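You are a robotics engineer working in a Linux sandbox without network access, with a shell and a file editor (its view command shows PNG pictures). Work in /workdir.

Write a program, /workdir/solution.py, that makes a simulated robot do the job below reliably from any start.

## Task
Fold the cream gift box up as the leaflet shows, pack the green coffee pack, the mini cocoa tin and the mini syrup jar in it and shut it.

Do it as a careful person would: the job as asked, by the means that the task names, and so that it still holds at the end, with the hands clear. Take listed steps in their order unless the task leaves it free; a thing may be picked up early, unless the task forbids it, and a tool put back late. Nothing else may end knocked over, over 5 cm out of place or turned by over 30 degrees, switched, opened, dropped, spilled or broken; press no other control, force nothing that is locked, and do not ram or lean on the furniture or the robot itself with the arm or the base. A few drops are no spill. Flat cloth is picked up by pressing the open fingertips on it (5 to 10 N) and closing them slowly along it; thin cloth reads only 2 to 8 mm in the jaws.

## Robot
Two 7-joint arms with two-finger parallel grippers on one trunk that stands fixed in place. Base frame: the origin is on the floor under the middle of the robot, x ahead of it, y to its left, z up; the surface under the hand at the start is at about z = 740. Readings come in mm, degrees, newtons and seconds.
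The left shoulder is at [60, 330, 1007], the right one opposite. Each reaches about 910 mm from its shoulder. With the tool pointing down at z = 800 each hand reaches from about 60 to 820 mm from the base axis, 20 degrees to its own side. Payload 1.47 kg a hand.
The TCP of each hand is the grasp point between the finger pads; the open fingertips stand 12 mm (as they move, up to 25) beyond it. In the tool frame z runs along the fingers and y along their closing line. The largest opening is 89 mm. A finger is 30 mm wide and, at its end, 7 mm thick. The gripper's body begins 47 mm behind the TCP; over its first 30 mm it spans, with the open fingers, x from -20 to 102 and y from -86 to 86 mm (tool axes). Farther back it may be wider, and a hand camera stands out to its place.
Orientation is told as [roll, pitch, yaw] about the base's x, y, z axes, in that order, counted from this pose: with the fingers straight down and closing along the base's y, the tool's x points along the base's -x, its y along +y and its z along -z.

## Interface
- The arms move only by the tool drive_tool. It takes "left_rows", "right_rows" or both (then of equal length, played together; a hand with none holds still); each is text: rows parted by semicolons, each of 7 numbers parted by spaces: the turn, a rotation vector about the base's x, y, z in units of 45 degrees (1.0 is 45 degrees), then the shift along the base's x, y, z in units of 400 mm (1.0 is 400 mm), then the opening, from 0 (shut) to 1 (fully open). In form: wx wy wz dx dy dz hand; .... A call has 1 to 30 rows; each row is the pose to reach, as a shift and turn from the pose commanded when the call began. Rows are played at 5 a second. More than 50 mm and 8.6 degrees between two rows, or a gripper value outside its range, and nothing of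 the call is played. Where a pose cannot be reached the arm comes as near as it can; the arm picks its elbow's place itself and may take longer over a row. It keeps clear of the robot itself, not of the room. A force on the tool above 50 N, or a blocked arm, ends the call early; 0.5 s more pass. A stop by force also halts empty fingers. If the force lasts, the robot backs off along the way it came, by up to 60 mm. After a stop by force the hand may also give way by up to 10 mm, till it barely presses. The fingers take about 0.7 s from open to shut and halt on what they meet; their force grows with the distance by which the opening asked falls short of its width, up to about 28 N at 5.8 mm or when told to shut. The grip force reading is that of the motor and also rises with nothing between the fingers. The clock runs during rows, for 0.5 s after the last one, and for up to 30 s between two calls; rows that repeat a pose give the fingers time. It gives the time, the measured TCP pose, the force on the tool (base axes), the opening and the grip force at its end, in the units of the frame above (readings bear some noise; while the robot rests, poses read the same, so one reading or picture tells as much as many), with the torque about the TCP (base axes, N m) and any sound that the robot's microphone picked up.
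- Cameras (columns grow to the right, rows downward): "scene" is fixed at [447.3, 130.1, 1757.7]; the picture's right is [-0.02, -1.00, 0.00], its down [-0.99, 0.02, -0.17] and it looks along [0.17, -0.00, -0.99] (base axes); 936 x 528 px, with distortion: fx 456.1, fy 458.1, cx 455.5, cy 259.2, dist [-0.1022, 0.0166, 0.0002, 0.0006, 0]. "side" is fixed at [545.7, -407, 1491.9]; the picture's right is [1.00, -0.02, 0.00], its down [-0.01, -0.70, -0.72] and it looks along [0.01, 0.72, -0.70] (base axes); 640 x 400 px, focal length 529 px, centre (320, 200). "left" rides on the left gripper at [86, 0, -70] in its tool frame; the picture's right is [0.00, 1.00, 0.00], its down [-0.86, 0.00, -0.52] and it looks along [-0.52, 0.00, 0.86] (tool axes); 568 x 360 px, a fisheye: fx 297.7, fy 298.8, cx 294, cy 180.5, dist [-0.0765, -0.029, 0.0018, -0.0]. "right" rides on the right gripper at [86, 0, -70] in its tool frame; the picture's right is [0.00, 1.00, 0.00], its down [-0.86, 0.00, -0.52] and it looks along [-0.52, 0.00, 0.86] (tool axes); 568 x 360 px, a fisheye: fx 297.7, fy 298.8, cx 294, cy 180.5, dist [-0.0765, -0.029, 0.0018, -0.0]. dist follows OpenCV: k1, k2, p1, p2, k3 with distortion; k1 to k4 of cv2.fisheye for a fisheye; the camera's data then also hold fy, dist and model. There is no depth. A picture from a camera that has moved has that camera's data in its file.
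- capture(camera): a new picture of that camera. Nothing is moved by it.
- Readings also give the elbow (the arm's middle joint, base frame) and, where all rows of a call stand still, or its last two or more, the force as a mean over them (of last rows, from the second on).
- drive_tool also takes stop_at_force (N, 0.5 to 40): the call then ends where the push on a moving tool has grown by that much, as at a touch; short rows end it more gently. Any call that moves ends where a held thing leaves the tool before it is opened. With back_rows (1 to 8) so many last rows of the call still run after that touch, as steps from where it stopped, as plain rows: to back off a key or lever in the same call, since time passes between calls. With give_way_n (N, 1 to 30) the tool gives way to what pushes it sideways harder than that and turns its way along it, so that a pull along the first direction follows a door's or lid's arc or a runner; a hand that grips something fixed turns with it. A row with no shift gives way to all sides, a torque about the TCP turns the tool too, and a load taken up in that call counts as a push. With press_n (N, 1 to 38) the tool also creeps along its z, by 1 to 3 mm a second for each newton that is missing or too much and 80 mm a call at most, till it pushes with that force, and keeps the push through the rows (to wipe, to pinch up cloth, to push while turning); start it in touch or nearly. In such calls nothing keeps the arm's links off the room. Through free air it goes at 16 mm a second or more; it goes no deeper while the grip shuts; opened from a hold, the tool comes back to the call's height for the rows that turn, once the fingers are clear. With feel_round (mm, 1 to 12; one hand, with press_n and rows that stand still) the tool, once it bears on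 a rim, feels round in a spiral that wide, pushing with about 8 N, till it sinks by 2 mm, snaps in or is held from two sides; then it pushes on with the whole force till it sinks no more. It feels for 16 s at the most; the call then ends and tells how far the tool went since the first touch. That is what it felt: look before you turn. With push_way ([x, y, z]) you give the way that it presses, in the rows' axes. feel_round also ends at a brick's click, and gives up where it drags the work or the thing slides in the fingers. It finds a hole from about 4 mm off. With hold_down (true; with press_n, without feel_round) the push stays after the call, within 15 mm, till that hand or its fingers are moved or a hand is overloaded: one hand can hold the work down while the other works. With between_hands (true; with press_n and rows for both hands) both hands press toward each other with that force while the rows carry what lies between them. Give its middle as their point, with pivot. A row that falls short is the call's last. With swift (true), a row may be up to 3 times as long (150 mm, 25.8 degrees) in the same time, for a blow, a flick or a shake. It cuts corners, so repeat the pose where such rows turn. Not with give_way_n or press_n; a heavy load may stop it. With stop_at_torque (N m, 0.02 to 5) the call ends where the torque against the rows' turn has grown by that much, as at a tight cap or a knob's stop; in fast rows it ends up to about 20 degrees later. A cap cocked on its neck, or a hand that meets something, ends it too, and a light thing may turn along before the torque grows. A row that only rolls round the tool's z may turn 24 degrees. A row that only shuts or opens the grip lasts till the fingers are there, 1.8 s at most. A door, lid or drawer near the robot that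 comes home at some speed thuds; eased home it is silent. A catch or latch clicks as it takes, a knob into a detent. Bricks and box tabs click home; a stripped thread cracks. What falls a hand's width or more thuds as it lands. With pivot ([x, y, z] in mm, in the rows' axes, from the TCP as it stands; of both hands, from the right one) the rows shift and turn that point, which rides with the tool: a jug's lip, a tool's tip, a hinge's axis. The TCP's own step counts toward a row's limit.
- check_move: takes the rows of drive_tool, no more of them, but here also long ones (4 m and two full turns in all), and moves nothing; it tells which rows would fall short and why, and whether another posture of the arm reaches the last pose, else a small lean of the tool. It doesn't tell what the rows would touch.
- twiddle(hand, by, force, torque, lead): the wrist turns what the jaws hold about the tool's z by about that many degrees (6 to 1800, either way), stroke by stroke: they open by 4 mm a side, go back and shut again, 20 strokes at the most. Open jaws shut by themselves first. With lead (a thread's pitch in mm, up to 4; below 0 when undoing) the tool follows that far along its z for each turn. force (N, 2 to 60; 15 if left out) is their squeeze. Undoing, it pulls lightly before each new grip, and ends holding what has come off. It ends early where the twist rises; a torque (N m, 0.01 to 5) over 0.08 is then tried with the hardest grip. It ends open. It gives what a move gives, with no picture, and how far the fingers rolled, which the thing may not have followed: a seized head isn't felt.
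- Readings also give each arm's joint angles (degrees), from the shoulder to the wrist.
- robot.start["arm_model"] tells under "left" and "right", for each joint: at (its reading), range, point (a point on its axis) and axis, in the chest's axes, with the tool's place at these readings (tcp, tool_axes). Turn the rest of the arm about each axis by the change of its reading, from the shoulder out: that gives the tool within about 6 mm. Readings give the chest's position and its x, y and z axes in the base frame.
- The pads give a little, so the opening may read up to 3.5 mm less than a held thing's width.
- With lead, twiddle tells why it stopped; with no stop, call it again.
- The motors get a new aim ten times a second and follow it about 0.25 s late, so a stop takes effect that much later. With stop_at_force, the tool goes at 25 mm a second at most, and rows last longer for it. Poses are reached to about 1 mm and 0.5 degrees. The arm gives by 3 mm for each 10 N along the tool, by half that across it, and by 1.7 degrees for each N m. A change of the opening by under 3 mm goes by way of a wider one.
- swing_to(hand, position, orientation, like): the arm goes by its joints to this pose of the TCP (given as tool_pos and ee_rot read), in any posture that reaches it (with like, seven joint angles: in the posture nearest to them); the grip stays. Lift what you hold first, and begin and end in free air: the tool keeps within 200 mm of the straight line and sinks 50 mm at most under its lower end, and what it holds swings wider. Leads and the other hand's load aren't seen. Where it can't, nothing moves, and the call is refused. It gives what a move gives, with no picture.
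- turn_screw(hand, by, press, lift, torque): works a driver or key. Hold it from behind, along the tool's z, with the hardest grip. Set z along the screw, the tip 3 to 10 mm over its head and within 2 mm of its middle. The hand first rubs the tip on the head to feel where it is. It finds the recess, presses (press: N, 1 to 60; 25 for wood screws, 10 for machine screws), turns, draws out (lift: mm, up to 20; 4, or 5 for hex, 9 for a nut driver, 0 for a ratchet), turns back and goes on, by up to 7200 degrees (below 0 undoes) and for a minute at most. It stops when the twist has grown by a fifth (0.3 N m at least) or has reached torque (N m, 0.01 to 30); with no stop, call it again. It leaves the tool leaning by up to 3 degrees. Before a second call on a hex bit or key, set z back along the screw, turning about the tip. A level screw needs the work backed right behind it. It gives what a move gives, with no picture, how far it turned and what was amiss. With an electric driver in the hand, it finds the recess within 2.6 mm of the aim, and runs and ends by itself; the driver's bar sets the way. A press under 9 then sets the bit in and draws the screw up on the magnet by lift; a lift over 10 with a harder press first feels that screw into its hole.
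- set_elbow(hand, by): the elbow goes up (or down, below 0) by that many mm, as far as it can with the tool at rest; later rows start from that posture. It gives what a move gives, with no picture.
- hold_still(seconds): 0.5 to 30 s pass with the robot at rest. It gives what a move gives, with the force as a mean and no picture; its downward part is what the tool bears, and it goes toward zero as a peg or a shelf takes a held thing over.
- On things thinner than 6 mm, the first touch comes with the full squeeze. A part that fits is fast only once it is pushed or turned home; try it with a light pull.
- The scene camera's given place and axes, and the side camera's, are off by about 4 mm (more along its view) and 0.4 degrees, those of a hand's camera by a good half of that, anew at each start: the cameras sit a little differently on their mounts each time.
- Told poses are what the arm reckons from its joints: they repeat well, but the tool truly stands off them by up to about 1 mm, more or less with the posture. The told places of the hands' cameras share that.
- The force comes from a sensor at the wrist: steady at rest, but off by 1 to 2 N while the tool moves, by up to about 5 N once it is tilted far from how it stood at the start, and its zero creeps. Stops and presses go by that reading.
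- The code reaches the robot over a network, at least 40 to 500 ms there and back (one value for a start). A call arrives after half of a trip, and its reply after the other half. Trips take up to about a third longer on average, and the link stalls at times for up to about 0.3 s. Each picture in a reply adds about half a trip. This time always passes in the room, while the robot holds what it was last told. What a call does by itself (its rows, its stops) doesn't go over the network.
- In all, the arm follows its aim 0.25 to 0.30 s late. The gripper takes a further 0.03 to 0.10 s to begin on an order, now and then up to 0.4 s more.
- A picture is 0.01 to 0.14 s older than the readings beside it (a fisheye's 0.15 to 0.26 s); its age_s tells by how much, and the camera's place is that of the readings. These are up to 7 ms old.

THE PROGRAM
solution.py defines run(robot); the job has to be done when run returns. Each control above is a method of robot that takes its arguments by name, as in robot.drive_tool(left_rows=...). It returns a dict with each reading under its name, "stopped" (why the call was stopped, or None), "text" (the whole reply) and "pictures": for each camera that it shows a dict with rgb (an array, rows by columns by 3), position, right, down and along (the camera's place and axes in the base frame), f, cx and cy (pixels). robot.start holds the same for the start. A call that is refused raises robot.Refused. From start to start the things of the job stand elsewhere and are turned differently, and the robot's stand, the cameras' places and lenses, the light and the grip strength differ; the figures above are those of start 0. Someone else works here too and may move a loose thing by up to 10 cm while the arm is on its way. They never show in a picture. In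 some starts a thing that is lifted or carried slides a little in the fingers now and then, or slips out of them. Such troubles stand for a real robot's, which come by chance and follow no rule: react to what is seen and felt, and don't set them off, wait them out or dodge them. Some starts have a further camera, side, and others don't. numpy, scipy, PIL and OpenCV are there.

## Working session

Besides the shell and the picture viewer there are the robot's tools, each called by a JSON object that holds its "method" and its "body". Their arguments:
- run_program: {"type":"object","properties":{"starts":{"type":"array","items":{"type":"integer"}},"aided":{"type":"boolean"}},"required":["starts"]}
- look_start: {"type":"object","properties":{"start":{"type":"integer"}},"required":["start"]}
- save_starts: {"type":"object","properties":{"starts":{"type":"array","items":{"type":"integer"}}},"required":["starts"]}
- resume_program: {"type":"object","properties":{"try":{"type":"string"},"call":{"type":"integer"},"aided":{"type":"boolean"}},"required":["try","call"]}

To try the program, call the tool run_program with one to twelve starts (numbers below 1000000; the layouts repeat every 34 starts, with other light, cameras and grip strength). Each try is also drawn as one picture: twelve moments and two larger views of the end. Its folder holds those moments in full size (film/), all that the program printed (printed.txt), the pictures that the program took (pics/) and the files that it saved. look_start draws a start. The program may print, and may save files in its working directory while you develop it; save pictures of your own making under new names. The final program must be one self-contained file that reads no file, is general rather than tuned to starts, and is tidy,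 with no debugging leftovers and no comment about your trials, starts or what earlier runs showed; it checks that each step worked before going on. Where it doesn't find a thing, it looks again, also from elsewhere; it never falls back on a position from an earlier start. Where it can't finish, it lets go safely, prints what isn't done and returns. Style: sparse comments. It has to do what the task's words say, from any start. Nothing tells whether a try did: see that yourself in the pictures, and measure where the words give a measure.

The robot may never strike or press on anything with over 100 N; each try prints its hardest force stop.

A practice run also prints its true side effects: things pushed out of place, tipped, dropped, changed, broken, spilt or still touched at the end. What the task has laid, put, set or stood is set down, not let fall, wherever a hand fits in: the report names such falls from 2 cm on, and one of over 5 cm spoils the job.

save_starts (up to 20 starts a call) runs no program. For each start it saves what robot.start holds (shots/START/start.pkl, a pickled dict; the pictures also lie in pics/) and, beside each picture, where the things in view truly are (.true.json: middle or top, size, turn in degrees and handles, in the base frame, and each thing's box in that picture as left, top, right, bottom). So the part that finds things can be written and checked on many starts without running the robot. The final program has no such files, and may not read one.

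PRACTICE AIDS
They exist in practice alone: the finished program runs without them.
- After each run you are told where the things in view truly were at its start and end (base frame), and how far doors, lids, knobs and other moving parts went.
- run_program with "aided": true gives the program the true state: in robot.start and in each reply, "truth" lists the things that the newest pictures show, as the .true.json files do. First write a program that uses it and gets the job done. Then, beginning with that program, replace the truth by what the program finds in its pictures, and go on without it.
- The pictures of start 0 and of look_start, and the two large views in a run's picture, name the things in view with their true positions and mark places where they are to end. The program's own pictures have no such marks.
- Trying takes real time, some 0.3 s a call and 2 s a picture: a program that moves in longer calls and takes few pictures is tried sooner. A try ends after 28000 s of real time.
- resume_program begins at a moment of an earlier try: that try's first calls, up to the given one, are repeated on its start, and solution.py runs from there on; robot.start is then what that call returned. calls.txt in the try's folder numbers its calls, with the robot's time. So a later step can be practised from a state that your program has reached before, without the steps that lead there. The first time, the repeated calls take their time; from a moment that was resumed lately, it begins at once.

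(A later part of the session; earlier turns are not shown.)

{"method": "run_program", "body": {"starts": [234,235,236,237,238,240,241,242,243,244,245,246]}}

```text
start 234: the program ran to its end; ended at 760 s after 386 calls; force stops 0; side effects: none; picture: runs/103_start234/film.png
truly, at the start (base frame, mm): cream gift box middle [513.0, 142.0, 741.0], turned -94.0 degrees; green coffee pack middle [565.0, 435.0, 756.0], turned 156.0 degrees; cream gift box inside top [517.0, 142.0, 743.0], turned -94.0 degrees; mini cocoa tin middle [701.0, 529.0, 758.0], turned -76.0 degrees; mini syrup jar middle [433.0, 446.0, 760.0], turned 11.0 degrees; cream gift box right outer wall middle [504.0, 24.0, 741.0], turned to -0.0 degrees (shut 90.0, open 0.0); cream gift box right wall top middle [502.0, -5.0, 741.0], turned to -0.0 degrees (shut 90.0, open 0.0); cream gift box right front ear middle [429.0, 36.0, 741.0], turned to -0.0 degrees (shut 90.0, open 0.0); cream gift box right inner wall middle [500.0, -33.0, 741.0], turned to 0.0 degrees (shut 90.0, open 0.0); cream gift box right back ear middle [580.0, 25.0, 741.0], turned to 0.0 degrees (shut 90.0, open 0.0); cream gift box front wall middle [437.0, 148.0, 741.0], turned to 0.0 degrees (shut 90.0, open 0.0); cream gift box back wall middle [590.0, 137.0, 741.0], turned to -0.0 degrees (shut 90.0, open 0.0); cream gift box right lid wing middle [659.0, 31.0, 741.0], turned to 0.0 degrees (shut 90.0, open 0.0); cream gift box lid middle [665.0, 131.0, 741.0], turned to -0.0 degrees (shut 90.0, open 0.0); cream gift box left outer wall middle [522.0, 261.0, 741.0], turned to -0.0 degrees (shut 90.0, open 0.0); cream gift box left front ear middle [446.0, 260.0, 741.0], turned to -0.0 degrees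 (shut 90.0, open 0.0)
truly, at the end (base frame, mm): cream gift box middle [468.0, 50.0, 741.0], turned -89.0 degrees; green coffee pack middle [472.0, 0.0, 759.0], turned 91.0 degrees; cream gift box inside top [472.0, 50.0, 743.0], turned -89.0 degrees; mini cocoa tin middle [490.0, 57.0, 761.0], turned -135.0 degrees; mini syrup jar middle [453.0, 93.0, 763.0], turned -19.0 degrees; cream gift box left wall top middle [466.0, 140.0, 793.0], turned to 89.7 degrees (shut 90.0, open 0.0); cream gift box left front ear middle [434.0, 139.0, 768.0], turned to 89.4 degrees (shut 90.0, open 0.0); cream gift box left outer wall middle [466.0, 143.0, 767.0], turned to 89.4 degrees (shut 90.0, open 0.0); cream gift box left lid wing middle [465.0, 131.0, 774.0], turned to 91.1 degrees (shut 90.0, open 0.0); cream gift box left inner wall middle [466.0, 136.0, 768.0], turned to 89.5 degrees (shut 90.0, open 0.0); cream gift box left back ear middle [495.0, 140.0, 765.0], turned to 89.4 degrees (shut 90.0, open 0.0); cream gift box lid middle [468.0, 50.0, 793.0], turned to 88.5 degrees (shut 90.0, open 0.0); cream gift box tuck flap middle [418.0, 48.0, 770.0], turned to 90.3 degrees (shut 90.0, open 0.0); cream gift box front wall middle [414.0, 48.0, 767.0], turned to 83.8 degrees (shut 90.0, open 0.0); cream gift box back wall middle [519.0, 51.0, 767.0], turned to 91.5 degrees (shut 90.0, open 0.0); cream gift box right wall top middle [470.0, -41.0, 792.0], turned to 91.4 degrees (shut 90.0, open 0.0)
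truly, parts that move: cream gift box right outer wall turns from 90 (shut) to 0 (open) degrees: -0 at the start, -0 to 90.5 on the way, 89.4 at the end; cream gift box right wall top turns from 90 (shut) to 0 (open) degrees: -0 at the start, -0 to 94.1 on the way, 91.4 at the end; cream gift box right front ear turns from 90 (shut) to 0 (open) degrees: -0 at the start, -0 to 151.1 on the way, 89.4 at the end; cream gift box right inner wall turns from 90 (shut) to 0 (open) degrees: 0 at the start, 0 to 108.7 on the way, 87.7 at the end; cream gift box right back ear turns from 90 (shut) to 0 (open) degrees: 0 at the start, -0.7 to 151.6 on the way, 89.4 at the end; cream gift box front wall turns from 90 (shut) to 0 (open) degrees: 0 at the start, 0 to 92.4 on the way, 83.8 at the end; cream gift box back wall turns from 90 (shut) to 0 (open) degrees: -0 at the start, -0 to 139.7 on the way, 91.5 at the end; cream gift box right lid wing turns from 90 (shut) to 0 (open) degrees: 0 at the start, -1.3 to 172 on the way, 90.9 at the end
The box is folded, packed and shut.

start 235: the program ran to its end; ended at 650 s after 401 calls; force stops 0; side effects: none; picture: runs/103_start235/film.png
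truly, at the start (base frame, mm): cream gift box middle [402.0, 175.0, 741.0], turned -91.0 degrees; green coffee pack middle [547.0, 383.0, 756.0], turned -176.0 degrees; cream gift box inside top [406.0, 175.0, 743.0], turned -91.0 degrees; mini cocoa tin middle [481.0, 501.0, 758.0], turned 40.0 degrees; mini syrup jar middle [470.0, 404.0, 760.0], turned 119.0 degrees; cream gift box right back ear middle [476.0, 62.0, 741.0], turned to 0.0 degrees (shut 90.0, open 0.0); cream gift box right wall top middle [400.0, 28.0, 741.0], turned to -0.0 degrees (shut 90.0, open 0.0); cream gift box right outer wall middle [400.0, 56.0, 741.0], turned to -0.0 degrees (shut 90.0, open 0.0); cream gift box right inner wall middle [400.0, 0.0, 741.0], turned to 0.0 degrees (shut 90.0, open 0.0); cream gift box right lid wing middle [554.0, 73.0, 741.0], turned to 0.0 degrees (shut 90.0, open 0.0); cream gift box right front ear middle [325.0, 64.0, 741.0], turned to -0.0 degrees (shut 90.0, open 0.0); cream gift box back wall middle [479.0, 175.0, 741.0], turned to -0.0 degrees (shut 90.0, open 0.0); cream gift box lid middle [554.0, 174.0, 741.0], turned to -0.0 degrees (shut 90.0, open 0.0); cream gift box left front ear middle [328.0, 288.0, 741.0], turned to -0.0 degrees (shut 90.0, open 0.0); cream gift box front wall middle [325.0, 176.0, 741.0], turned to 0.0 degrees (shut 90.0, open 0.0); cream gift box left inner wall middle [404.0, 351.0, 741.0], turned to 0.0 degrees (shut 90.0, open 0.0)
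truly, at the end (base frame, mm): cream gift box middle [425.0, 21.0, 741.0], turned -91.0 degrees; green coffee pack middle [429.0, -26.0, 759.0], turned 89.0 degrees; cream gift box inside top [429.0, 21.0, 743.0], turned -91.0 degrees; mini cocoa tin middle [449.0, 28.0, 761.0], turned -80.0 degrees; mini syrup jar middle [412.0, 66.0, 763.0], turned 92.0 degrees; cream gift box left wall top middle [427.0, 111.0, 792.0], turned to 90.9 degrees (shut 90.0, open 0.0); cream gift box left front ear middle [395.0, 112.0, 768.0], turned to 89.4 degrees (shut 90.0, open 0.0); cream gift box left outer wall middle [427.0, 114.0, 767.0], turned to 89.4 degrees (shut 90.0, open 0.0); cream gift box left lid wing middle [426.0, 103.0, 774.0], turned to 88.9 degrees (shut 90.0, open 0.0); cream gift box left inner wall middle [427.0, 107.0, 768.0], turned to 88.3 degrees (shut 90.0, open 0.0); cream gift box left back ear middle [455.0, 110.0, 765.0], turned to 89.4 degrees (shut 90.0, open 0.0); cream gift box lid middle [425.0, 21.0, 792.0], turned to 89.0 degrees (shut 90.0, open 0.0); cream gift box tuck flap middle [376.0, 22.0, 770.0], turned to 90.0 degrees (shut 90.0, open 0.0); cream gift box front wall middle [371.0, 22.0, 767.0], turned to 84.1 degrees (shut 90.0, open 0.0); cream gift box right wall top middle [424.0, -69.0, 792.0], turned to 92.5 degrees (shut 90.0, open 0.0); cream gift box back wall middle [476.0, 20.0, 767.0], turned to 91.5 degrees (shut 90.0, open 0.0)
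truly, parts that move: cream gift box right back ear turns from 90 (shut) to 0 (open) degrees: 0 at the start, -0.9 to 149.1 on the way, 89.4 at the end; cream gift box right wall top turns from 90 (shut) to 0 (open) degrees: -0 at the start, -0 to 94.7 on the way, 92.5 at the end; cream gift box right outer wall turns from 90 (shut) to 0 (open) degrees: -0 at the start, -0 to 90.5 on the way, 89.4 at the end; cream gift box right inner wall turns from 90 (shut) to 0 (open) degrees: 0 at the start, 0 to 109.6 on the way, 86.7 at the end; cream gift box right lid wing turns from 90 (shut) to 0 (open) degrees: 0 at the start, -1.3 to 172 on the way, 89.6 at the end; cream gift box right front ear turns from 90 (shut) to 0 (open) degrees: -0 at the start, -0 to 157.1 on the way, 89.4 at the end; cream gift box back wall turns from 90 (shut) to 0 (open) degrees: -0 at the start, -0 to 140 on the way, 91.5 at the end; cream gift box lid turns from 90 (shut) to 0 (open) degrees: -0 at the start, -1 to 89 on the way, 89 at the end
Trouble in the step "pack the syrup jar": the syrup jar is not in the fingers: they read 0.0 mm
The box is folded, packed and shut.

start 236: the program ran to its end; ended at 620 s after 391 calls; force stops 0; side effects: none; picture: runs/103_start236/film.png
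truly, at the start (base frame, mm): cream gift box middle [581.0, 76.0, 741.0], turned -67.0 degrees; green coffee pack middle [465.0, 355.0, 756.0], turned 172.0 degrees; cream gift box inside top [584.0, 78.0, 743.0], turned -67.0 degrees; mini cocoa tin middle [740.0, 475.0, 758.0], turned 20.0 degrees; mini syrup jar middle [667.0, 381.0, 760.0], turned -17.0 degrees; cream gift box right front ear middle [554.0, -57.0, 741.0], turned to -0.0 degrees (shut 90.0, open 0.0); cream gift box front wall middle [510.0, 47.0, 741.0], turned to 0.0 degrees (shut 90.0, open 0.0); cream gift box right outer wall middle [627.0, -34.0, 741.0], turned to -0.0 degrees (shut 90.0, open 0.0); cream gift box right wall top middle [638.0, -60.0, 741.0], turned to -0.0 degrees (shut 90.0, open 0.0); cream gift box left inner wall middle [513.0, 238.0, 741.0], turned to 0.0 degrees (shut 90.0, open 0.0); cream gift box right inner wall middle [648.0, -86.0, 741.0], turned to 0.0 degrees (shut 90.0, open 0.0); cream gift box right back ear middle [694.0, 2.0, 741.0], turned to 0.0 degrees (shut 90.0, open 0.0); cream gift box left wall top middle [524.0, 213.0, 741.0], turned to -0.0 degrees (shut 90.0, open 0.0); cream gift box back wall middle [652.0, 106.0, 741.0], turned to -0.0 degrees (shut 90.0, open 0.0); cream gift box left front ear middle [468.0, 150.0, 741.0], turned to -0.0 degrees (shut 90.0, open 0.0); cream gift box left outer wall middle [535.0, 186.0, 741.0], turned to -0.0 degrees (shut 90.0, open 0.0)
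truly, at the end (base frame, mm): cream gift box middle [468.0, 16.0, 741.0], turned -90.0 degrees; green coffee pack middle [472.0, -33.0, 759.0], turned 90.0 degrees; cream gift box inside top [472.0, 16.0, 743.0], turned -90.0 degrees; mini cocoa tin middle [491.0, 25.0, 761.0], turned -40.0 degrees; mini syrup jar middle [453.0, 60.0, 763.0], turned -47.0 degrees; cream gift box left wall top middle [468.0, 106.0, 792.0], turned to 90.8 degrees (shut 90.0, open 0.0); cream gift box left front ear middle [436.0, 106.0, 768.0], turned to 89.4 degrees (shut 90.0, open 0.0); cream gift box left outer wall middle [468.0, 110.0, 767.0], turned to 89.4 degrees (shut 90.0, open 0.0); cream gift box left lid wing middle [467.0, 98.0, 774.0], turned to 88.7 degrees (shut 90.0, open 0.0); cream gift box left inner wall middle [468.0, 102.0, 768.0], turned to 88.4 degrees (shut 90.0, open 0.0); cream gift box left back ear middle [496.0, 106.0, 765.0], turned to 89.4 degrees (shut 90.0, open 0.0); cream gift box tuck flap middle [419.0, 15.0, 769.0], turned to 89.9 degrees (shut 90.0, open 0.0); cream gift box lid middle [468.0, 16.0, 792.0], turned to 89.0 degrees (shut 90.0, open 0.0); cream gift box front wall middle [414.0, 16.0, 767.0], turned to 84.0 degrees (shut 90.0, open 0.0); cream gift box right wall top middle [468.0, -74.0, 792.0], turned to 92.3 degrees (shut 90.0, open 0.0); cream gift box right front ear middle [437.0, -74.0, 768.0], turned to 89.4 degrees (shut 90.0, open 0.0)
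truly, parts that move: cream gift box right front ear turns from 90 (shut) to 0 (open) degrees: -0 at the start, -0 to 151.1 on the way, 89.4 at the end; cream gift box front wall turns from 90 (shut) to 0 (open) degrees: 0 at the start, 0 to 91.4 on the way, 84 at the end; cream gift box right outer wall turns from 90 (shut) to 0 (open) degrees: -0 at the start, -0 to 90.5 on the way, 89.4 at the end; cream gift box right wall top turns from 90 (shut) to 0 (open) degrees: -0 at the start, -0 to 94.5 on the way, 92.3 at the end; cream gift box left inner wall turns from 90 (shut) to 0 (open) degrees: 0 at the start, 0 to 109.4 on the way, 88.4 at the end; cream gift box right inner wall turns from 90 (shut) to 0 (open) degrees: 0 at the start, 0 to 108.3 on the way, 86.8 at the end; cream gift box right back ear turns from 90 (shut) to 0 (open) degrees: 0 at the start, -0.8 to 149.6 on the way, 89.4 at the end; cream gift box left wall top turns from 90 (shut) to 0 (open) degrees: -0 at the start, -0 to 98.1 on the way, 90.8 at the end
Trouble in the step "pack the cocoa tin": the cocoa tin is not in the fingers: they read 0.0 mm
The box is folded, packed and shut.

start 237: the program ran to its end; ended at 700 s after 406 calls; force stops 0; side effects: none; picture: runs/103_start237/film.png
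truly, at the start (base frame, mm): cream gift box middle [498.0, 186.0, 741.0], turned -111.0 degrees; green coffee pack middle [671.0, 327.0, 756.0], turned 98.0 degrees; cream gift box inside top [502.0, 185.0, 743.0], turned -111.0 degrees; mini cocoa tin middle [624.0, 494.0, 758.0], turned 156.0 degrees; mini syrup jar middle [764.0, 429.0, 760.0], turned -93.0 degrees; cream gift box right wall top middle [444.0, 49.0, 741.0], turned to -0.0 degrees (shut 90.0, open 0.0); cream gift box right outer wall middle [455.0, 76.0, 741.0], turned to -0.0 degrees (shut 90.0, open 0.0); cream gift box right inner wall middle [434.0, 23.0, 741.0], turned to 0.0 degrees (shut 90.0, open 0.0); cream gift box right back ear middle [528.0, 54.0, 741.0], turned to 0.0 degrees (shut 90.0, open 0.0); cream gift box right front ear middle [387.0, 110.0, 741.0], turned to -0.0 degrees (shut 90.0, open 0.0); cream gift box right lid wing middle [604.0, 37.0, 741.0], turned to 0.0 degrees (shut 90.0, open 0.0); cream gift box back wall middle [570.0, 158.0, 741.0], turned to -0.0 degrees (shut 90.0, open 0.0); cream gift box front wall middle [427.0, 214.0, 741.0], turned to 0.0 degrees (shut 90.0, open 0.0); cream gift box lid middle [640.0, 131.0, 741.0], turned to -0.0 degrees (shut 90.0, open 0.0); cream gift box tuck flap middle [707.0, 104.0, 741.0], turned to -0.0 degrees (shut 90.0, open 0.0); cream gift box left outer wall middle [542.0, 297.0, 741.0], turned to -0.0 degrees (shut 90.0, open 0.0)
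truly, at the end (base frame, mm): cream gift box middle [464.0, 17.0, 741.0], turned -89.0 degrees; green coffee pack middle [469.0, -33.0, 759.0], turned 91.0 degrees; cream gift box inside top [468.0, 17.0, 743.0], turned -89.0 degrees; mini cocoa tin middle [488.0, 24.0, 761.0], turned 102.0 degrees; mini syrup jar middle [454.0, 60.0, 763.0], turned -123.0 degrees; cream gift box left wall top middle [463.0, 107.0, 792.0], turned to 91.7 degrees (shut 90.0, open 0.0); cream gift box left front ear middle [431.0, 106.0, 768.0], turned to 89.4 degrees (shut 90.0, open 0.0); cream gift box left outer wall middle [463.0, 110.0, 767.0], turned to 89.4 degrees (shut 90.0, open 0.0); cream gift box left lid wing middle [462.0, 99.0, 773.0], turned to 89.5 degrees (shut 90.0, open 0.0); cream gift box left inner wall middle [463.0, 103.0, 768.0], turned to 87.5 degrees (shut 90.0, open 0.0); cream gift box left back ear middle [491.0, 107.0, 765.0], turned to 89.4 degrees (shut 90.0, open 0.0); cream gift box lid middle [464.0, 17.0, 792.0], turned to 89.4 degrees (shut 90.0, open 0.0); cream gift box tuck flap middle [414.0, 16.0, 769.0], turned to 89.6 degrees (shut 90.0, open 0.0); cream gift box front wall middle [409.0, 16.0, 767.0], turned to 84.2 degrees (shut 90.0, open 0.0); cream gift box right wall top middle [464.0, -74.0, 792.0], turned to 93.0 degrees (shut 90.0, open 0.0); cream gift box right front ear middle [433.0, -74.0, 768.0], turned to 89.4 degrees (shut 90.0, open 0.0)
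truly, parts that move: cream gift box right wall top turns from 90 (shut) to 0 (open) degrees: -0 at the start, -0 to 95.8 on the way, 93 at the end; cream gift box right outer wall turns from 90 (shut) to 0 (open) degrees: -0 at the start, -0 to 90.5 on the way, 89.4 at the end; cream gift box right inner wall turns from 90 (shut) to 0 (open) degrees: 0 at the start, 0 to 104.9 on the way, 86.2 at the end; cream gift box right back ear turns from 90 (shut) to 0 (open) degrees: 0 at the start, -0.6 to 149.9 on the way, 89.4 at the end; cream gift box right front ear turns from 90 (shut) to 0 (open) degrees: -0 at the start, -0 to 154.5 on the way, 89.4 at the end; cream gift box right lid wing turns from 90 (shut) to 0 (open) degrees: 0 at the start, -1.3 to 172 on the way, 89.6 at the end; cream gift box back wall turns from 90 (shut) to 0 (open) degrees: -0 at the start, -0.1 to 140.1 on the way, 91.5 at the end; cream gift box front wall turns from 90 (shut) to 0 (open) degrees: 0 at the start, 0 to 91.6 on the way, 84.2 at the end
Trouble in the step "pack the cocoa tin": a move was stopped: stopped in row 5 (left hand): the force on the tool changed by as much as was asked; the commanded pose now lies on the row's line, as far along as the tool got
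The box is folded, packed and shut.

start 238: the program ran to its end; ended at 719 s after 399 calls; force stops 0; side effects: none; picture: runs/103_start238/film.png
truly, at the start (base frame, mm): cream gift box middle [500.0, 100.0, 741.0], turned -89.0 degrees; green coffee pack middle [675.0, 407.0, 756.0], turned -120.0 degrees; cream gift box inside top [504.0, 100.0, 743.0], turned -89.0 degrees; mini cocoa tin middle [722.0, 264.0, 758.0], turned 23.0 degrees; mini syrup jar middle [490.0, 388.0, 760.0], turned 74.0 degrees; cream gift box right front ear middle [428.0, -14.0, 741.0], turned to -0.0 degrees (shut 90.0, open 0.0); cream gift box right wall top middle [504.0, -48.0, 741.0], turned to -0.0 degrees (shut 90.0, open 0.0); cream gift box right outer wall middle [503.0, -19.0, 741.0], turned to -0.0 degrees (shut 90.0, open 0.0); cream gift box right inner wall middle [505.0, -76.0, 741.0], turned to 0.0 degrees (shut 90.0, open 0.0); cream gift box right back ear middle [579.0, -11.0, 741.0], turned to 0.0 degrees (shut 90.0, open 0.0); cream gift box front wall middle [424.0, 98.0, 741.0], turned to 0.0 degrees (shut 90.0, open 0.0); cream gift box back wall middle [578.0, 102.0, 741.0], turned to -0.0 degrees (shut 90.0, open 0.0); cream gift box right lid wing middle [656.0, 3.0, 741.0], turned to 0.0 degrees (shut 90.0, open 0.0); cream gift box lid middle [653.0, 104.0, 741.0], turned to -0.0 degrees (shut 90.0, open 0.0); cream gift box left front ear middle [422.0, 210.0, 741.0], turned to -0.0 degrees (shut 90.0, open 0.0); cream gift box left outer wall middle [497.0, 219.0, 741.0], turned to -0.0 degrees (shut 90.0, open 0.0)
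truly, at the end (base frame, mm): cream gift box middle [461.0, -34.0, 741.0], turned -90.0 degrees; green coffee pack middle [465.0, -82.0, 759.0], turned 89.0 degrees; cream gift box inside top [465.0, -34.0, 743.0], turned -90.0 degrees; mini cocoa tin middle [483.0, -24.0, 761.0], turned -11.0 degrees; mini syrup jar middle [447.0, 10.0, 763.0], turned 12.0 degrees; cream gift box left wall top middle [461.0, 56.0, 792.0], turned to 90.8 degrees (shut 90.0, open 0.0); cream gift box left front ear middle [429.0, 56.0, 768.0], turned to 89.4 degrees (shut 90.0, open 0.0); cream gift box right wall top middle [460.0, -125.0, 792.0], turned to 92.3 degrees (shut 90.0, open 0.0); cream gift box left outer wall middle [461.0, 59.0, 767.0], turned to 89.4 degrees (shut 90.0, open 0.0); cream gift box left lid wing middle [460.0, 48.0, 774.0], turned to 90.0 degrees (shut 90.0, open 0.0); cream gift box right front ear middle [428.0, -125.0, 768.0], turned to 89.4 degrees (shut 90.0, open 0.0); cream gift box left inner wall middle [461.0, 52.0, 768.0], turned to 88.4 degrees (shut 90.0, open 0.0); cream gift box right outer wall middle [460.0, -128.0, 767.0], turned to 89.4 degrees (shut 90.0, open 0.0); cream gift box right lid wing middle [460.0, -117.0, 774.0], turned to 89.7 degrees (shut 90.0, open 0.0); cream gift box left back ear middle [489.0, 56.0, 765.0], turned to 89.4 degrees (shut 90.0, open 0.0); cream gift box right inner wall middle [460.0, -121.0, 768.0], turned to 86.9 degrees (shut 90.0, open 0.0)
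truly, parts that move: cream gift box right front ear turns from 90 (shut) to 0 (open) degrees: -0 at the start, -0 to 156.9 on the way, 89.4 at the end; cream gift box right wall top turns from 90 (shut) to 0 (open) degrees: -0 at the start, -0 to 95.2 on the way, 92.3 at the end; cream gift box right outer wall turns from 90 (shut) to 0 (open) degrees: -0 at the start, -0 to 90.5 on the way, 89.4 at the end; cream gift box right inner wall turns from 90 (shut) to 0 (open) degrees: 0 at the start, 0 to 108.9 on the way, 86.9 at the end; cream gift box right back ear turns from 90 (shut) to 0 (open) degrees: 0 at the start, -0.8 to 150.7 on the way, 89.4 at the end; cream gift box front wall turns from 90 (shut) to 0 (open) degrees: 0 at the start, 0 to 91.9 on the way, 84 at the end; cream gift box back wall turns from 90 (shut) to 0 (open) degrees: -0 at the start, -0 to 139.6 on the way, 91.5 at the end; cream gift box right lid wing turns from 90 (shut) to 0 (open) degrees: 0 at the start, -1.3 to 172 on the way, 89.7 at the end
The box is folded, packed and shut.

start 240: the program ran to its end; ended at 837 s after 493 calls; force stops 0; side effects: none; picture: runs/103_start240/film.png
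truly, at the start (base frame, mm): cream gift box middle [682.0, 93.0, 741.0], turned 100.0 degrees; green coffee pack middle [768.0, 400.0, 756.0], turned -52.0 degrees; cream gift box inside top [678.0, 92.0, 743.0], turned 100.0 degrees; mini cocoa tin middle [674.0, 330.0, 758.0], turned 148.0 degrees; mini syrup jar middle [594.0, 329.0, 760.0], turned 14.0 degrees; cream gift box tuck flap middle [461.0, 55.0, 741.0], turned to -0.0 degrees (shut 90.0, open 0.0); cream gift box left lid wing middle [548.0, -32.0, 741.0], turned to 0.0 degrees (shut 90.0, open 0.0); cream gift box lid middle [532.0, 67.0, 741.0], turned to -0.0 degrees (shut 90.0, open 0.0); cream gift box left back ear middle [626.0, -31.0, 741.0], turned to 0.0 degrees (shut 90.0, open 0.0); cream gift box right lid wing middle [514.0, 166.0, 741.0], turned to 0.0 degrees (shut 90.0, open 0.0); cream gift box back wall middle [606.0, 80.0, 741.0], turned to -0.0 degrees (shut 90.0, open 0.0); cream gift box right back ear middle [589.0, 191.0, 741.0], turned to 0.0 degrees (shut 90.0, open 0.0); cream gift box left outer wall middle [702.0, -25.0, 741.0], turned to -0.0 degrees (shut 90.0, open 0.0); cream gift box left wall top middle [707.0, -53.0, 741.0], turned to -0.0 degrees (shut 90.0, open 0.0)
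truly, at the end (base frame, mm): cream gift box middle [485.0, -29.0, 741.0], turned -86.0 degrees; green coffee pack middle [498.0, -80.0, 759.0], turned -86.0 degrees; cream gift box inside top [489.0, -29.0, 743.0], turned -86.0 degrees; mini cocoa tin middle [510.0, -20.0, 761.0], turned 120.0 degrees; cream gift box left wall top middle [478.0, 61.0, 793.0], turned to 90.2 degrees (shut 90.0, open 0.0); cream gift box left front ear middle [446.0, 58.0, 768.0], turned to 89.4 degrees (shut 90.0, open 0.0); cream gift box left outer wall middle [478.0, 64.0, 767.0], turned to 89.4 degrees (shut 90.0, open 0.0); cream gift box left lid wing middle [478.0, 53.0, 773.0], turned to 89.0 degrees (shut 90.0, open 0.0); cream gift box left inner wall middle [478.0, 57.0, 768.0], turned to 89.0 degrees (shut 90.0, open 0.0); cream gift box right wall top middle [492.0, -119.0, 792.0], turned to 92.5 degrees (shut 90.0, open 0.0); cream gift box right front ear middle [460.0, -121.0, 768.0], turned to 89.4 degrees (shut 90.0, open 0.0); cream gift box left back ear middle [507.0, 63.0, 765.0], turned to 89.4 degrees (shut 90.0, open 0.0); cream gift box right outer wall middle [492.0, -122.0, 767.0], turned to 89.4 degrees (shut 90.0, open 0.0); cream gift box right lid wing middle [491.0, -111.0, 773.0], turned to 89.9 degrees (shut 90.0, open 0.0); cream gift box right inner wall middle [491.0, -115.0, 768.0], turned to 86.7 degrees (shut 90.0, open 0.0); cream gift box right back ear middle [520.0, -117.0, 765.0], turned to 89.4 degrees (shut 90.0, open 0.0)
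truly, parts that move: cream gift box tuck flap turns from 90 (shut) to 0 (open) degrees: -0 at the start, -3.5 to 103.6 on the way, 89.6 at the end; cream gift box left lid wing turns from 90 (shut) to 0 (open) degrees: 0 at the start, 0 to 172 on the way, 89 at the end; cream gift box lid turns from 90 (shut) to 0 (open) degrees: -0 at the start, -0.2 to 89.5 on the way, 89.5 at the end; cream gift box left back ear turns from 90 (shut) to 0 (open) degrees: 0 at the start, -5.2 to 151.1 on the way, 89.4 at the end; cream gift box right lid wing turns from 90 (shut) to 0 (open) degrees: 0 at the start, -1.3 to 172 on the way, 89.9 at the end; cream gift box back wall turns from 90 (shut) to 0 (open) degrees: -0 at the start, -0.1 to 139.8 on the way, 91.5 at the end; cream gift box right back ear turns from 90 (shut) to 0 (open) degrees: 0 at the start, -0.7 to 151.7 on the way, 89.4 at the end; cream gift box left outer wall turns from 90 (shut) to 0 (open) degrees: -0 at the start, -0 to 90.5 on the way, 89.4 at the end
Trouble in the step "turn in the right ears": the crease of the right wall is not bent enough
The box is folded, packed and shut.

start 241: the program ran to its end; ended at 630 s after 397 calls; force stops 0; side effects: none; picture: runs/103_start241/film.png
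truly, at the start (base frame, mm): cream gift box middle [607.0, 103.0, 741.0], turned -160.0 degrees; green coffee pack middle [677.0, 304.0, 756.0], turned 112.0 degrees; cream gift box inside top [608.0, 99.0, 743.0], turned -160.0 degrees; mini cocoa tin middle [769.0, 353.0, 758.0], turned 75.0 degrees; mini syrup jar middle [502.0, 467.0, 760.0], turned -133.0 degrees; cream gift box right lid wing middle [564.0, -75.0, 741.0], turned to 0.0 degrees (shut 90.0, open 0.0); cream gift box right back ear middle [527.0, -6.0, 741.0], turned to 0.0 degrees (shut 90.0, open 0.0); cream gift box lid middle [658.0, -41.0, 741.0], turned to -0.0 degrees (shut 90.0, open 0.0); cream gift box back wall middle [633.0, 30.0, 741.0], turned to -0.0 degrees (shut 90.0, open 0.0); cream gift box tuck flap middle [682.0, -108.0, 741.0], turned to 0.0 degrees (shut 90.0, open 0.0); cream gift box right outer wall middle [495.0, 63.0, 741.0], turned to -0.0 degrees (shut 90.0, open 0.0); cream gift box right wall top middle [468.0, 53.0, 741.0], turned to -0.0 degrees (shut 90.0, open 0.0); cream gift box right inner wall middle [441.0, 44.0, 741.0], turned to -0.0 degrees (shut 90.0, open 0.0); cream gift box left lid wing middle [753.0, -8.0, 741.0], turned to 0.0 degrees (shut 90.0, open 0.0); cream gift box right front ear middle [476.0, 137.0, 741.0], turned to -0.0 degrees (shut 90.0, open 0.0); cream gift box left back ear middle [738.0, 70.0, 741.0], turned to 0.0 degrees (shut 90.0, open 0.0)
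truly, at the end (base frame, mm): cream gift box middle [470.0, 13.0, 741.0], turned -91.0 degrees; green coffee pack middle [472.0, -35.0, 759.0], turned 90.0 degrees; cream gift box inside top [474.0, 13.0, 743.0], turned -91.0 degrees; mini cocoa tin middle [497.0, 22.0, 761.0], turned 44.0 degrees; mini syrup jar middle [458.0, 57.0, 763.0], turned 168.0 degrees; cream gift box left wall top middle [471.0, 103.0, 792.0], turned to 91.1 degrees (shut 90.0, open 0.0); cream gift box left front ear middle [439.0, 103.0, 768.0], turned to 89.4 degrees (shut 90.0, open 0.0); cream gift box left outer wall middle [471.0, 106.0, 767.0], turned to 89.4 degrees (shut 90.0, open 0.0); cream gift box left lid wing middle [470.0, 95.0, 773.0], turned to 88.8 degrees (shut 90.0, open 0.0); cream gift box left inner wall middle [471.0, 99.0, 768.0], turned to 88.1 degrees (shut 90.0, open 0.0); cream gift box left back ear middle [500.0, 102.0, 765.0], turned to 89.4 degrees (shut 90.0, open 0.0); cream gift box tuck flap middle [421.0, 13.0, 769.0], turned to 89.6 degrees (shut 90.0, open 0.0); cream gift box front wall middle [416.0, 13.0, 767.0], turned to 84.2 degrees (shut 90.0, open 0.0); cream gift box lid middle [470.0, 13.0, 792.0], turned to 89.4 degrees (shut 90.0, open 0.0); cream gift box right wall top middle [469.0, -78.0, 792.0], turned to 93.0 degrees (shut 90.0, open 0.0); cream gift box right front ear middle [437.0, -77.0, 768.0], turned to 89.4 degrees (shut 90.0, open 0.0)
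truly, parts that move: cream gift box right lid wing turns from 90 (shut) to 0 (open) degrees: 0 at the start, -1.3 to 172 on the way, 89.1 at the end; cream gift box right back ear turns from 90 (shut) to 0 (open) degrees: 0 at the start, -0.7 to 149.8 on the way, 89.4 at the end; cream gift box lid turns from 90 (shut) to 0 (open) degrees: -0 at the start, -0 to 89.4 on the way, 89.4 at the end; cream gift box back wall turns from 90 (shut) to 0 (open) degrees: -0 at the start, -0 to 140 on the way, 91.5 at the end; cream gift box tuck flap turns from 90 (shut) to 0 (open) degrees: 0 at the start, -3.7 to 114 on the way, 89.6 at the end; cream gift box right outer wall turns from 90 (shut) to 0 (open) degrees: -0 at the start, -0 to 90.5 on the way, 89.4 at the end; cream gift box right wall top turns from 90 (shut) to 0 (open) degrees: -0 at the start, -0 to 95 on the way, 93 at the end; cream gift box right inner wall turns from 90 (shut) to 0 (open) degrees: -0 at the start, -0 to 108.2 on the way, 86.2 at the end
The box is folded, packed and shut.

start 242: the program ran to its end; ended at 739 s after 422 calls; force stops 0; side effects: none; picture: runs/103_start242/film.png
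truly, at the start (base frame, mm): cream gift box middle [466.0, 243.0, 741.0], turned -81.0 degrees; green coffee pack middle [565.0, 427.0, 756.0], turned 144.0 degrees; cream gift box inside top [470.0, 244.0, 743.0], turned -81.0 degrees; mini cocoa tin middle [595.0, 542.0, 758.0], turned 55.0 degrees; mini syrup jar middle [480.0, 497.0, 760.0], turned -165.0 degrees; cream gift box right wall top middle [490.0, 97.0, 741.0], turned to -0.0 degrees (shut 90.0, open 0.0); cream gift box right inner wall middle [494.0, 70.0, 741.0], turned to 0.0 degrees (shut 90.0, open 0.0); cream gift box right outer wall middle [485.0, 126.0, 741.0], turned to -0.0 degrees (shut 90.0, open 0.0); cream gift box right front ear middle [409.0, 120.0, 741.0], turned to -0.0 degrees (shut 90.0, open 0.0); cream gift box right back ear middle [559.0, 144.0, 741.0], turned to 0.0 degrees (shut 90.0, open 0.0); cream gift box front wall middle [390.0, 231.0, 741.0], turned to 0.0 degrees (shut 90.0, open 0.0); cream gift box back wall middle [542.0, 255.0, 741.0], turned to -0.0 degrees (shut 90.0, open 0.0); cream gift box right lid wing middle [633.0, 169.0, 741.0], turned to 0.0 degrees (shut 90.0, open 0.0); cream gift box left front ear middle [374.0, 342.0, 741.0], turned to -0.0 degrees (shut 90.0, open 0.0); cream gift box lid middle [617.0, 267.0, 741.0], turned to -0.0 degrees (shut 90.0, open 0.0); cream gift box left inner wall middle [438.0, 417.0, 741.0], turned to 0.0 degrees (shut 90.0, open 0.0)
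truly, at the end (base frame, mm): cream gift box middle [469.0, 51.0, 741.0], turned -90.0 degrees; green coffee pack middle [472.0, 4.0, 759.0], turned 90.0 degrees; cream gift box inside top [473.0, 51.0, 743.0], turned -90.0 degrees; mini cocoa tin middle [493.0, 59.0, 761.0], turned -34.0 degrees; mini syrup jar middle [455.0, 94.0, 763.0], turned 165.0 degrees; cream gift box left wall top middle [469.0, 141.0, 792.0], turned to 90.5 degrees (shut 90.0, open 0.0); cream gift box left front ear middle [437.0, 141.0, 768.0], turned to 89.4 degrees (shut 90.0, open 0.0); cream gift box left outer wall middle [469.0, 144.0, 767.0], turned to 89.4 degrees (shut 90.0, open 0.0); cream gift box left lid wing middle [468.0, 133.0, 773.0], turned to 90.1 degrees (shut 90.0, open 0.0); cream gift box left inner wall middle [469.0, 137.0, 768.0], turned to 88.7 degrees (shut 90.0, open 0.0); cream gift box left back ear middle [497.0, 141.0, 765.0], turned to 89.4 degrees (shut 90.0, open 0.0); cream gift box tuck flap middle [419.0, 50.0, 769.0], turned to 89.5 degrees (shut 90.0, open 0.0); cream gift box lid middle [469.0, 51.0, 792.0], turned to 89.5 degrees (shut 90.0, open 0.0); cream gift box front wall middle [414.0, 51.0, 767.0], turned to 83.9 degrees (shut 90.0, open 0.0); cream gift box back wall middle [519.0, 51.0, 767.0], turned to 91.5 degrees (shut 90.0, open 0.0); cream gift box right wall top middle [468.0, -40.0, 792.0], turned to 91.7 degrees (shut 90.0, open 0.0)
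truly, parts that move: cream gift box right wall top turns from 90 (shut) to 0 (open) degrees: -0 at the start, -0 to 95.3 on the way, 91.7 at the end; cream gift box right inner wall turns from 90 (shut) to 0 (open) degrees: 0 at the start, 0 to 108.9 on the way, 87.4 at the end; cream gift box right outer wall turns from 90 (shut) to 0 (open) degrees: -0 at the start, -0 to 90.5 on the way, 89.4 at the end; cream gift box right front ear turns from 90 (shut) to 0 (open) degrees: -0 at the start, -0 to 149.3 on the way, 89.4 at the end; cream gift box right back ear turns from 90 (shut) to 0 (open) degrees: 0 at the start, -0.7 to 151.2 on the way, 89.4 at the end; cream gift box front wall turns from 90 (shut) to 0 (open) degrees: 0 at the start, 0 to 92.4 on the way, 83.9 at the end; cream gift box back wall turns from 90 (shut) to 0 (open) degrees: -0 at the start, -0 to 139.9 on the way, 91.5 at the end; cream gift box right lid wing turns from 90 (shut) to 0 (open) degrees: 0 at the start, -1.3 to 172 on the way, 89.9 at the end
Trouble in the step "pack the coffee pack": the coffee pack is not in the fingers: they read 0.0 mm
The box is folded, packed and shut.

start 243: the program ran to its end; ended at 632 s after 401 calls; force stops 0; side effects: none; picture: runs/103_start243/film.png
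truly, at the start (base frame, mm): cream gift box middle [494.0, -12.0, 741.0], turned -148.0 degrees; green coffee pack middle [421.0, 346.0, 756.0], turned -147.0 degrees; cream gift box inside top [496.0, -16.0, 743.0], turned -148.0 degrees; mini cocoa tin middle [347.0, 435.0, 758.0], turned 59.0 degrees; mini syrup jar middle [349.0, 246.0, 760.0], turned -25.0 degrees; cream gift box back wall middle [535.0, -78.0, 741.0], turned to -0.0 degrees (shut 90.0, open 0.0); cream gift box left back ear middle [629.0, -16.0, 741.0], turned to 0.0 degrees (shut 90.0, open 0.0); cream gift box lid middle [576.0, -141.0, 741.0], turned to -0.0 degrees (shut 90.0, open 0.0); cream gift box left outer wall middle [595.0, 51.0, 741.0], turned to -0.0 degrees (shut 90.0, open 0.0); cream gift box front wall middle [453.0, 53.0, 741.0], turned to 0.0 degrees (shut 90.0, open 0.0); cream gift box right back ear middle [440.0, -136.0, 741.0], turned to 0.0 degrees (shut 90.0, open 0.0); cream gift box right outer wall middle [394.0, -76.0, 741.0], turned to -0.0 degrees (shut 90.0, open 0.0); cream gift box left wall top middle [619.0, 67.0, 741.0], turned to -0.0 degrees (shut 90.0, open 0.0); cream gift box left lid wing middle [661.0, -89.0, 741.0], turned to 0.0 degrees (shut 90.0, open 0.0); cream gift box left front ear middle [549.0, 111.0, 741.0], turned to -0.0 degrees (shut 90.0, open 0.0); cream gift box right lid wing middle [491.0, -196.0, 741.0], turned to 0.0 degrees (shut 90.0, open 0.0)
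truly, at the end (base frame, mm): cream gift box middle [469.0, -34.0, 741.0], turned -91.0 degrees; green coffee pack middle [469.0, -81.0, 759.0], turned 89.0 degrees; cream gift box inside top [473.0, -34.0, 743.0], turned -91.0 degrees; mini cocoa tin middle [493.0, -25.0, 761.0], turned -3.0 degrees; mini syrup jar middle [456.0, 11.0, 763.0], turned -56.0 degrees; cream gift box left wall top middle [471.0, 56.0, 792.0], turned to 90.8 degrees (shut 90.0, open 0.0); cream gift box left front ear middle [439.0, 56.0, 768.0], turned to 89.4 degrees (shut 90.0, open 0.0); cream gift box right wall top middle [467.0, -125.0, 792.0], turned to 92.4 degrees (shut 90.0, open 0.0); cream gift box left outer wall middle [471.0, 59.0, 767.0], turned to 89.4 degrees (shut 90.0, open 0.0); cream gift box right front ear middle [436.0, -124.0, 768.0], turned to 89.4 degrees (shut 90.0, open 0.0); cream gift box left lid wing middle [470.0, 48.0, 774.0], turned to 88.8 degrees (shut 90.0, open 0.0); cream gift box left inner wall middle [471.0, 52.0, 768.0], turned to 88.4 degrees (shut 90.0, open 0.0); cream gift box right outer wall middle [467.0, -128.0, 767.0], turned to 89.4 degrees (shut 90.0, open 0.0); cream gift box right lid wing middle [467.0, -117.0, 774.0], turned to 88.6 degrees (shut 90.0, open 0.0); cream gift box right inner wall middle [468.0, -121.0, 768.0], turned to 86.8 degrees (shut 90.0, open 0.0); cream gift box left back ear middle [500.0, 55.0, 765.0], turned to 89.4 degrees (shut 90.0, open 0.0)
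truly, parts that move: cream gift box back wall turns from 90 (shut) to 0 (open) degrees: -0 at the start, -0 to 139.5 on the way, 91.5 at the end; cream gift box left back ear turns from 90 (shut) to 0 (open) degrees: 0 at the start, -4.8 to 150.9 on the way, 89.4 at the end; cream gift box lid turns from 90 (shut) to 0 (open) degrees: -0 at the start, -0.2 to 88.7 on the way, 88.7 at the end; cream gift box left outer wall turns from 90 (shut) to 0 (open) degrees: -0 at the start, -0 to 90.5 on the way, 89.4 at the end; cream gift box front wall turns from 90 (shut) to 0 (open) degrees: 0 at the start, 0 to 91.4 on the way, 84.1 at the end; cream gift box right back ear turns from 90 (shut) to 0 (open) degrees: 0 at the start, -1 to 149.4 on the way, 89.4 at the end; cream gift box right outer wall turns from 90 (shut) to 0 (open) degrees: -0 at the start, -0 to 90.5 on the way, 89.4 at the end; cream gift box left wall top turns from 90 (shut) to 0 (open) degrees: -0 at the start, -0 to 98.1 on the way, 90.8 at the end
The box is folded, packed and shut.

start 244: the program ran to its end; ended at 793 s after 461 calls; force stops 0; side effects: none; picture: runs/103_start244/film.png
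truly, at the start (base frame, mm): cream gift box middle [467.0, 122.0, 741.0], turned 93.0 degrees; green coffee pack middle [413.0, 376.0, 756.0], turned -87.0 degrees; cream gift box inside top [463.0, 121.0, 743.0], turned 93.0 degrees; mini cocoa tin middle [433.0, 497.0, 758.0], turned 89.0 degrees; mini syrup jar middle [544.0, 472.0, 760.0], turned 110.0 degrees; cream gift box left back ear middle [398.0, 5.0, 741.0], turned to 0.0 degrees (shut 90.0, open 0.0); cream gift box back wall middle [390.0, 117.0, 741.0], turned to -0.0 degrees (shut 90.0, open 0.0); cream gift box left lid wing middle [320.0, 13.0, 741.0], turned to 0.0 degrees (shut 90.0, open 0.0); cream gift box left outer wall middle [474.0, 3.0, 741.0], turned to -0.0 degrees (shut 90.0, open 0.0); cream gift box lid middle [315.0, 113.0, 741.0], turned to -0.0 degrees (shut 90.0, open 0.0); cream gift box left wall top middle [475.0, -26.0, 741.0], turned to -0.0 degrees (shut 90.0, open 0.0); cream gift box right lid wing middle [308.0, 213.0, 741.0], turned to 0.0 degrees (shut 90.0, open 0.0); cream gift box left inner wall middle [477.0, -54.0, 741.0], turned to 0.0 degrees (shut 90.0, open 0.0); cream gift box right back ear middle [385.0, 229.0, 741.0], turned to 0.0 degrees (shut 90.0, open 0.0); cream gift box tuck flap middle [243.0, 109.0, 741.0], turned to -0.0 degrees (shut 90.0, open 0.0); cream gift box right inner wall middle [457.0, 297.0, 741.0], turned to 0.0 degrees (shut 90.0, open 0.0)
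truly, at the end (base frame, mm): cream gift box middle [411.0, -20.0, 741.0], turned -100.0 degrees; green coffee pack middle [407.0, -67.0, 759.0], turned -98.0 degrees; cream gift box inside top [415.0, -20.0, 743.0], turned -100.0 degrees; mini cocoa tin middle [433.0, -12.0, 761.0], turned -11.0 degrees; mini syrup jar middle [405.0, 27.0, 763.0], turned 39.0 degrees; cream gift box left wall top middle [426.0, 69.0, 793.0], turned to 90.3 degrees (shut 90.0, open 0.0); cream gift box left front ear middle [395.0, 75.0, 768.0], turned to 89.4 degrees (shut 90.0, open 0.0); cream gift box left outer wall middle [427.0, 73.0, 767.0], turned to 89.4 degrees (shut 90.0, open 0.0); cream gift box left lid wing middle [425.0, 61.0, 774.0], turned to 89.6 degrees (shut 90.0, open 0.0); cream gift box left inner wall middle [426.0, 65.0, 768.0], turned to 88.9 degrees (shut 90.0, open 0.0); cream gift box right wall top middle [396.0, -109.0, 792.0], turned to 91.9 degrees (shut 90.0, open 0.0); cream gift box left back ear middle [455.0, 64.0, 765.0], turned to 89.4 degrees (shut 90.0, open 0.0); cream gift box right outer wall middle [395.0, -112.0, 767.0], turned to 89.4 degrees (shut 90.0, open 0.0); cream gift box right front ear middle [364.0, -103.0, 768.0], turned to 89.4 degrees (shut 90.0, open 0.0); cream gift box right lid wing middle [397.0, -101.0, 774.0], turned to 88.7 degrees (shut 90.0, open 0.0); cream gift box right inner wall middle [396.0, -105.0, 768.0], turned to 87.3 degrees (shut 90.0, open 0.0)
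truly, parts that move: cream gift box left back ear turns from 90 (shut) to 0 (open) degrees: 0 at the start, -5.7 to 149.2 on the way, 89.4 at the end; cream gift box back wall turns from 90 (shut) to 0 (open) degrees: -0 at the start, -0.1 to 140.2 on the way, 91.2 at the end; cream gift box left lid wing turns from 90 (shut) to 0 (open) degrees: 0 at the start, 0 to 172 on the way, 89.6 at the end; cream gift box left outer wall turns from 90 (shut) to 0 (open) degrees: -0 at the start, -0 to 90.5 on the way, 89.4 at the end; cream gift box lid turns from 90 (shut) to 0 (open) degrees: -0 at the start, -0 to 89.6 on the way, 89.6 at the end; cream gift box left wall top turns from 90 (shut) to 0 (open) degrees: -0 at the start, -0 to 98 on the way, 90.3 at the end; cream gift box right lid wing turns from 90 (shut) to 0 (open) degrees: 0 at the start, -1.3 to 172 on the way, 88.7 at the end; cream gift box left inner wall turns from 90 (shut) to 0 (open) degrees: 0 at the start, 0 to 105.8 on the way, 88.9 at the end
Trouble in the step "pack the coffee pack": the coffee pack is not in the fingers: they read 0.0 mm
Trouble in the step "shut the lid": the lid did not stay shut
The box is folded, packed and shut.

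start 245: the program ran to its end; ended at 354 s after 181 calls; force stops 0; side effects: none; picture: runs/103_start245/film.png
truly, at the start (base frame, mm): cream gift box middle [573.0, 46.0, 741.0], turned -52.0 degrees; green coffee pack middle [767.0, 472.0, 756.0], turned 118.0 degrees; cream gift box inside top [576.0, 49.0, 743.0], turned -52.0 degrees; mini cocoa tin middle [585.0, 355.0, 758.0], turned 16.0 degrees; mini syrup jar middle [544.0, 501.0, 760.0], turned 52.0 degrees; cream gift box front wall middle [512.0, -1.0, 741.0], turned to 0.0 degrees (shut 90.0, open 0.0); cream gift box left front ear middle [444.0, 87.0, 741.0], turned to -0.0 degrees (shut 90.0, open 0.0); cream gift box right front ear middle [583.0, -88.0, 741.0], turned to -0.0 degrees (shut 90.0, open 0.0); cream gift box left outer wall middle [499.0, 140.0, 741.0], turned to -0.0 degrees (shut 90.0, open 0.0); cream gift box left wall top middle [481.0, 162.0, 741.0], turned to -0.0 degrees (shut 90.0, open 0.0); cream gift box right outer wall middle [646.0, -47.0, 741.0], turned to -0.0 degrees (shut 90.0, open 0.0); cream gift box left inner wall middle [464.0, 184.0, 741.0], turned to -0.0 degrees (shut 90.0, open 0.0); cream gift box back wall middle [633.0, 94.0, 741.0], turned to -0.0 degrees (shut 90.0, open 0.0); cream gift box left back ear middle [562.0, 181.0, 741.0], turned to 0.0 degrees (shut 90.0, open 0.0); cream gift box right wall top middle [664.0, -70.0, 741.0], turned to 0.0 degrees (shut 90.0, open 0.0); cream gift box right inner wall middle [682.0, -92.0, 741.0], turned to 0.0 degrees (shut 90.0, open 0.0)
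truly, at the end (base frame, mm): cream gift box middle [533.0, 19.0, 741.0], turned -84.0 degrees; green coffee pack middle [767.0, 472.0, 756.0], turned 118.0 degrees; cream gift box inside top [537.0, 20.0, 743.0], turned -84.0 degrees; mini cocoa tin middle [585.0, 355.0, 758.0], turned 16.0 degrees; mini syrup jar middle [544.0, 501.0, 760.0], turned 52.0 degrees; cream gift box left front ear middle [449.0, 124.0, 753.0], turned to 0.4 degrees (shut 90.0, open 0.0); cream gift box left inner wall middle [515.0, 194.0, 742.0], turned to -0.0 degrees (shut 90.0, open 0.0); cream gift box left wall top middle [518.0, 167.0, 742.0], turned to -0.0 degrees (shut 90.0, open 0.0); cream gift box left outer wall middle [521.0, 138.0, 742.0], turned to 0.2 degrees (shut 90.0, open 0.0); cream gift box left back ear middle [595.0, 139.0, 750.0], turned to 0.5 degrees (shut 90.0, open 0.0); cream gift box right front ear middle [472.0, -100.0, 753.0], turned to 0.0 degrees (shut 90.0, open 0.0); cream gift box front wall middle [459.0, 12.0, 753.0], turned to 27.4 degrees (shut 90.0, open 0.0); cream gift box right inner wall middle [551.0, -156.0, 742.0], turned to -0.0 degrees (shut 90.0, open 0.0); cream gift box right wall top middle [548.0, -128.0, 742.0], turned to -0.0 degrees (shut 90.0, open 0.0); cream gift box left lid wing middle [668.0, 134.0, 778.0], turned to 0.8 degrees (shut 90.0, open 0.0)
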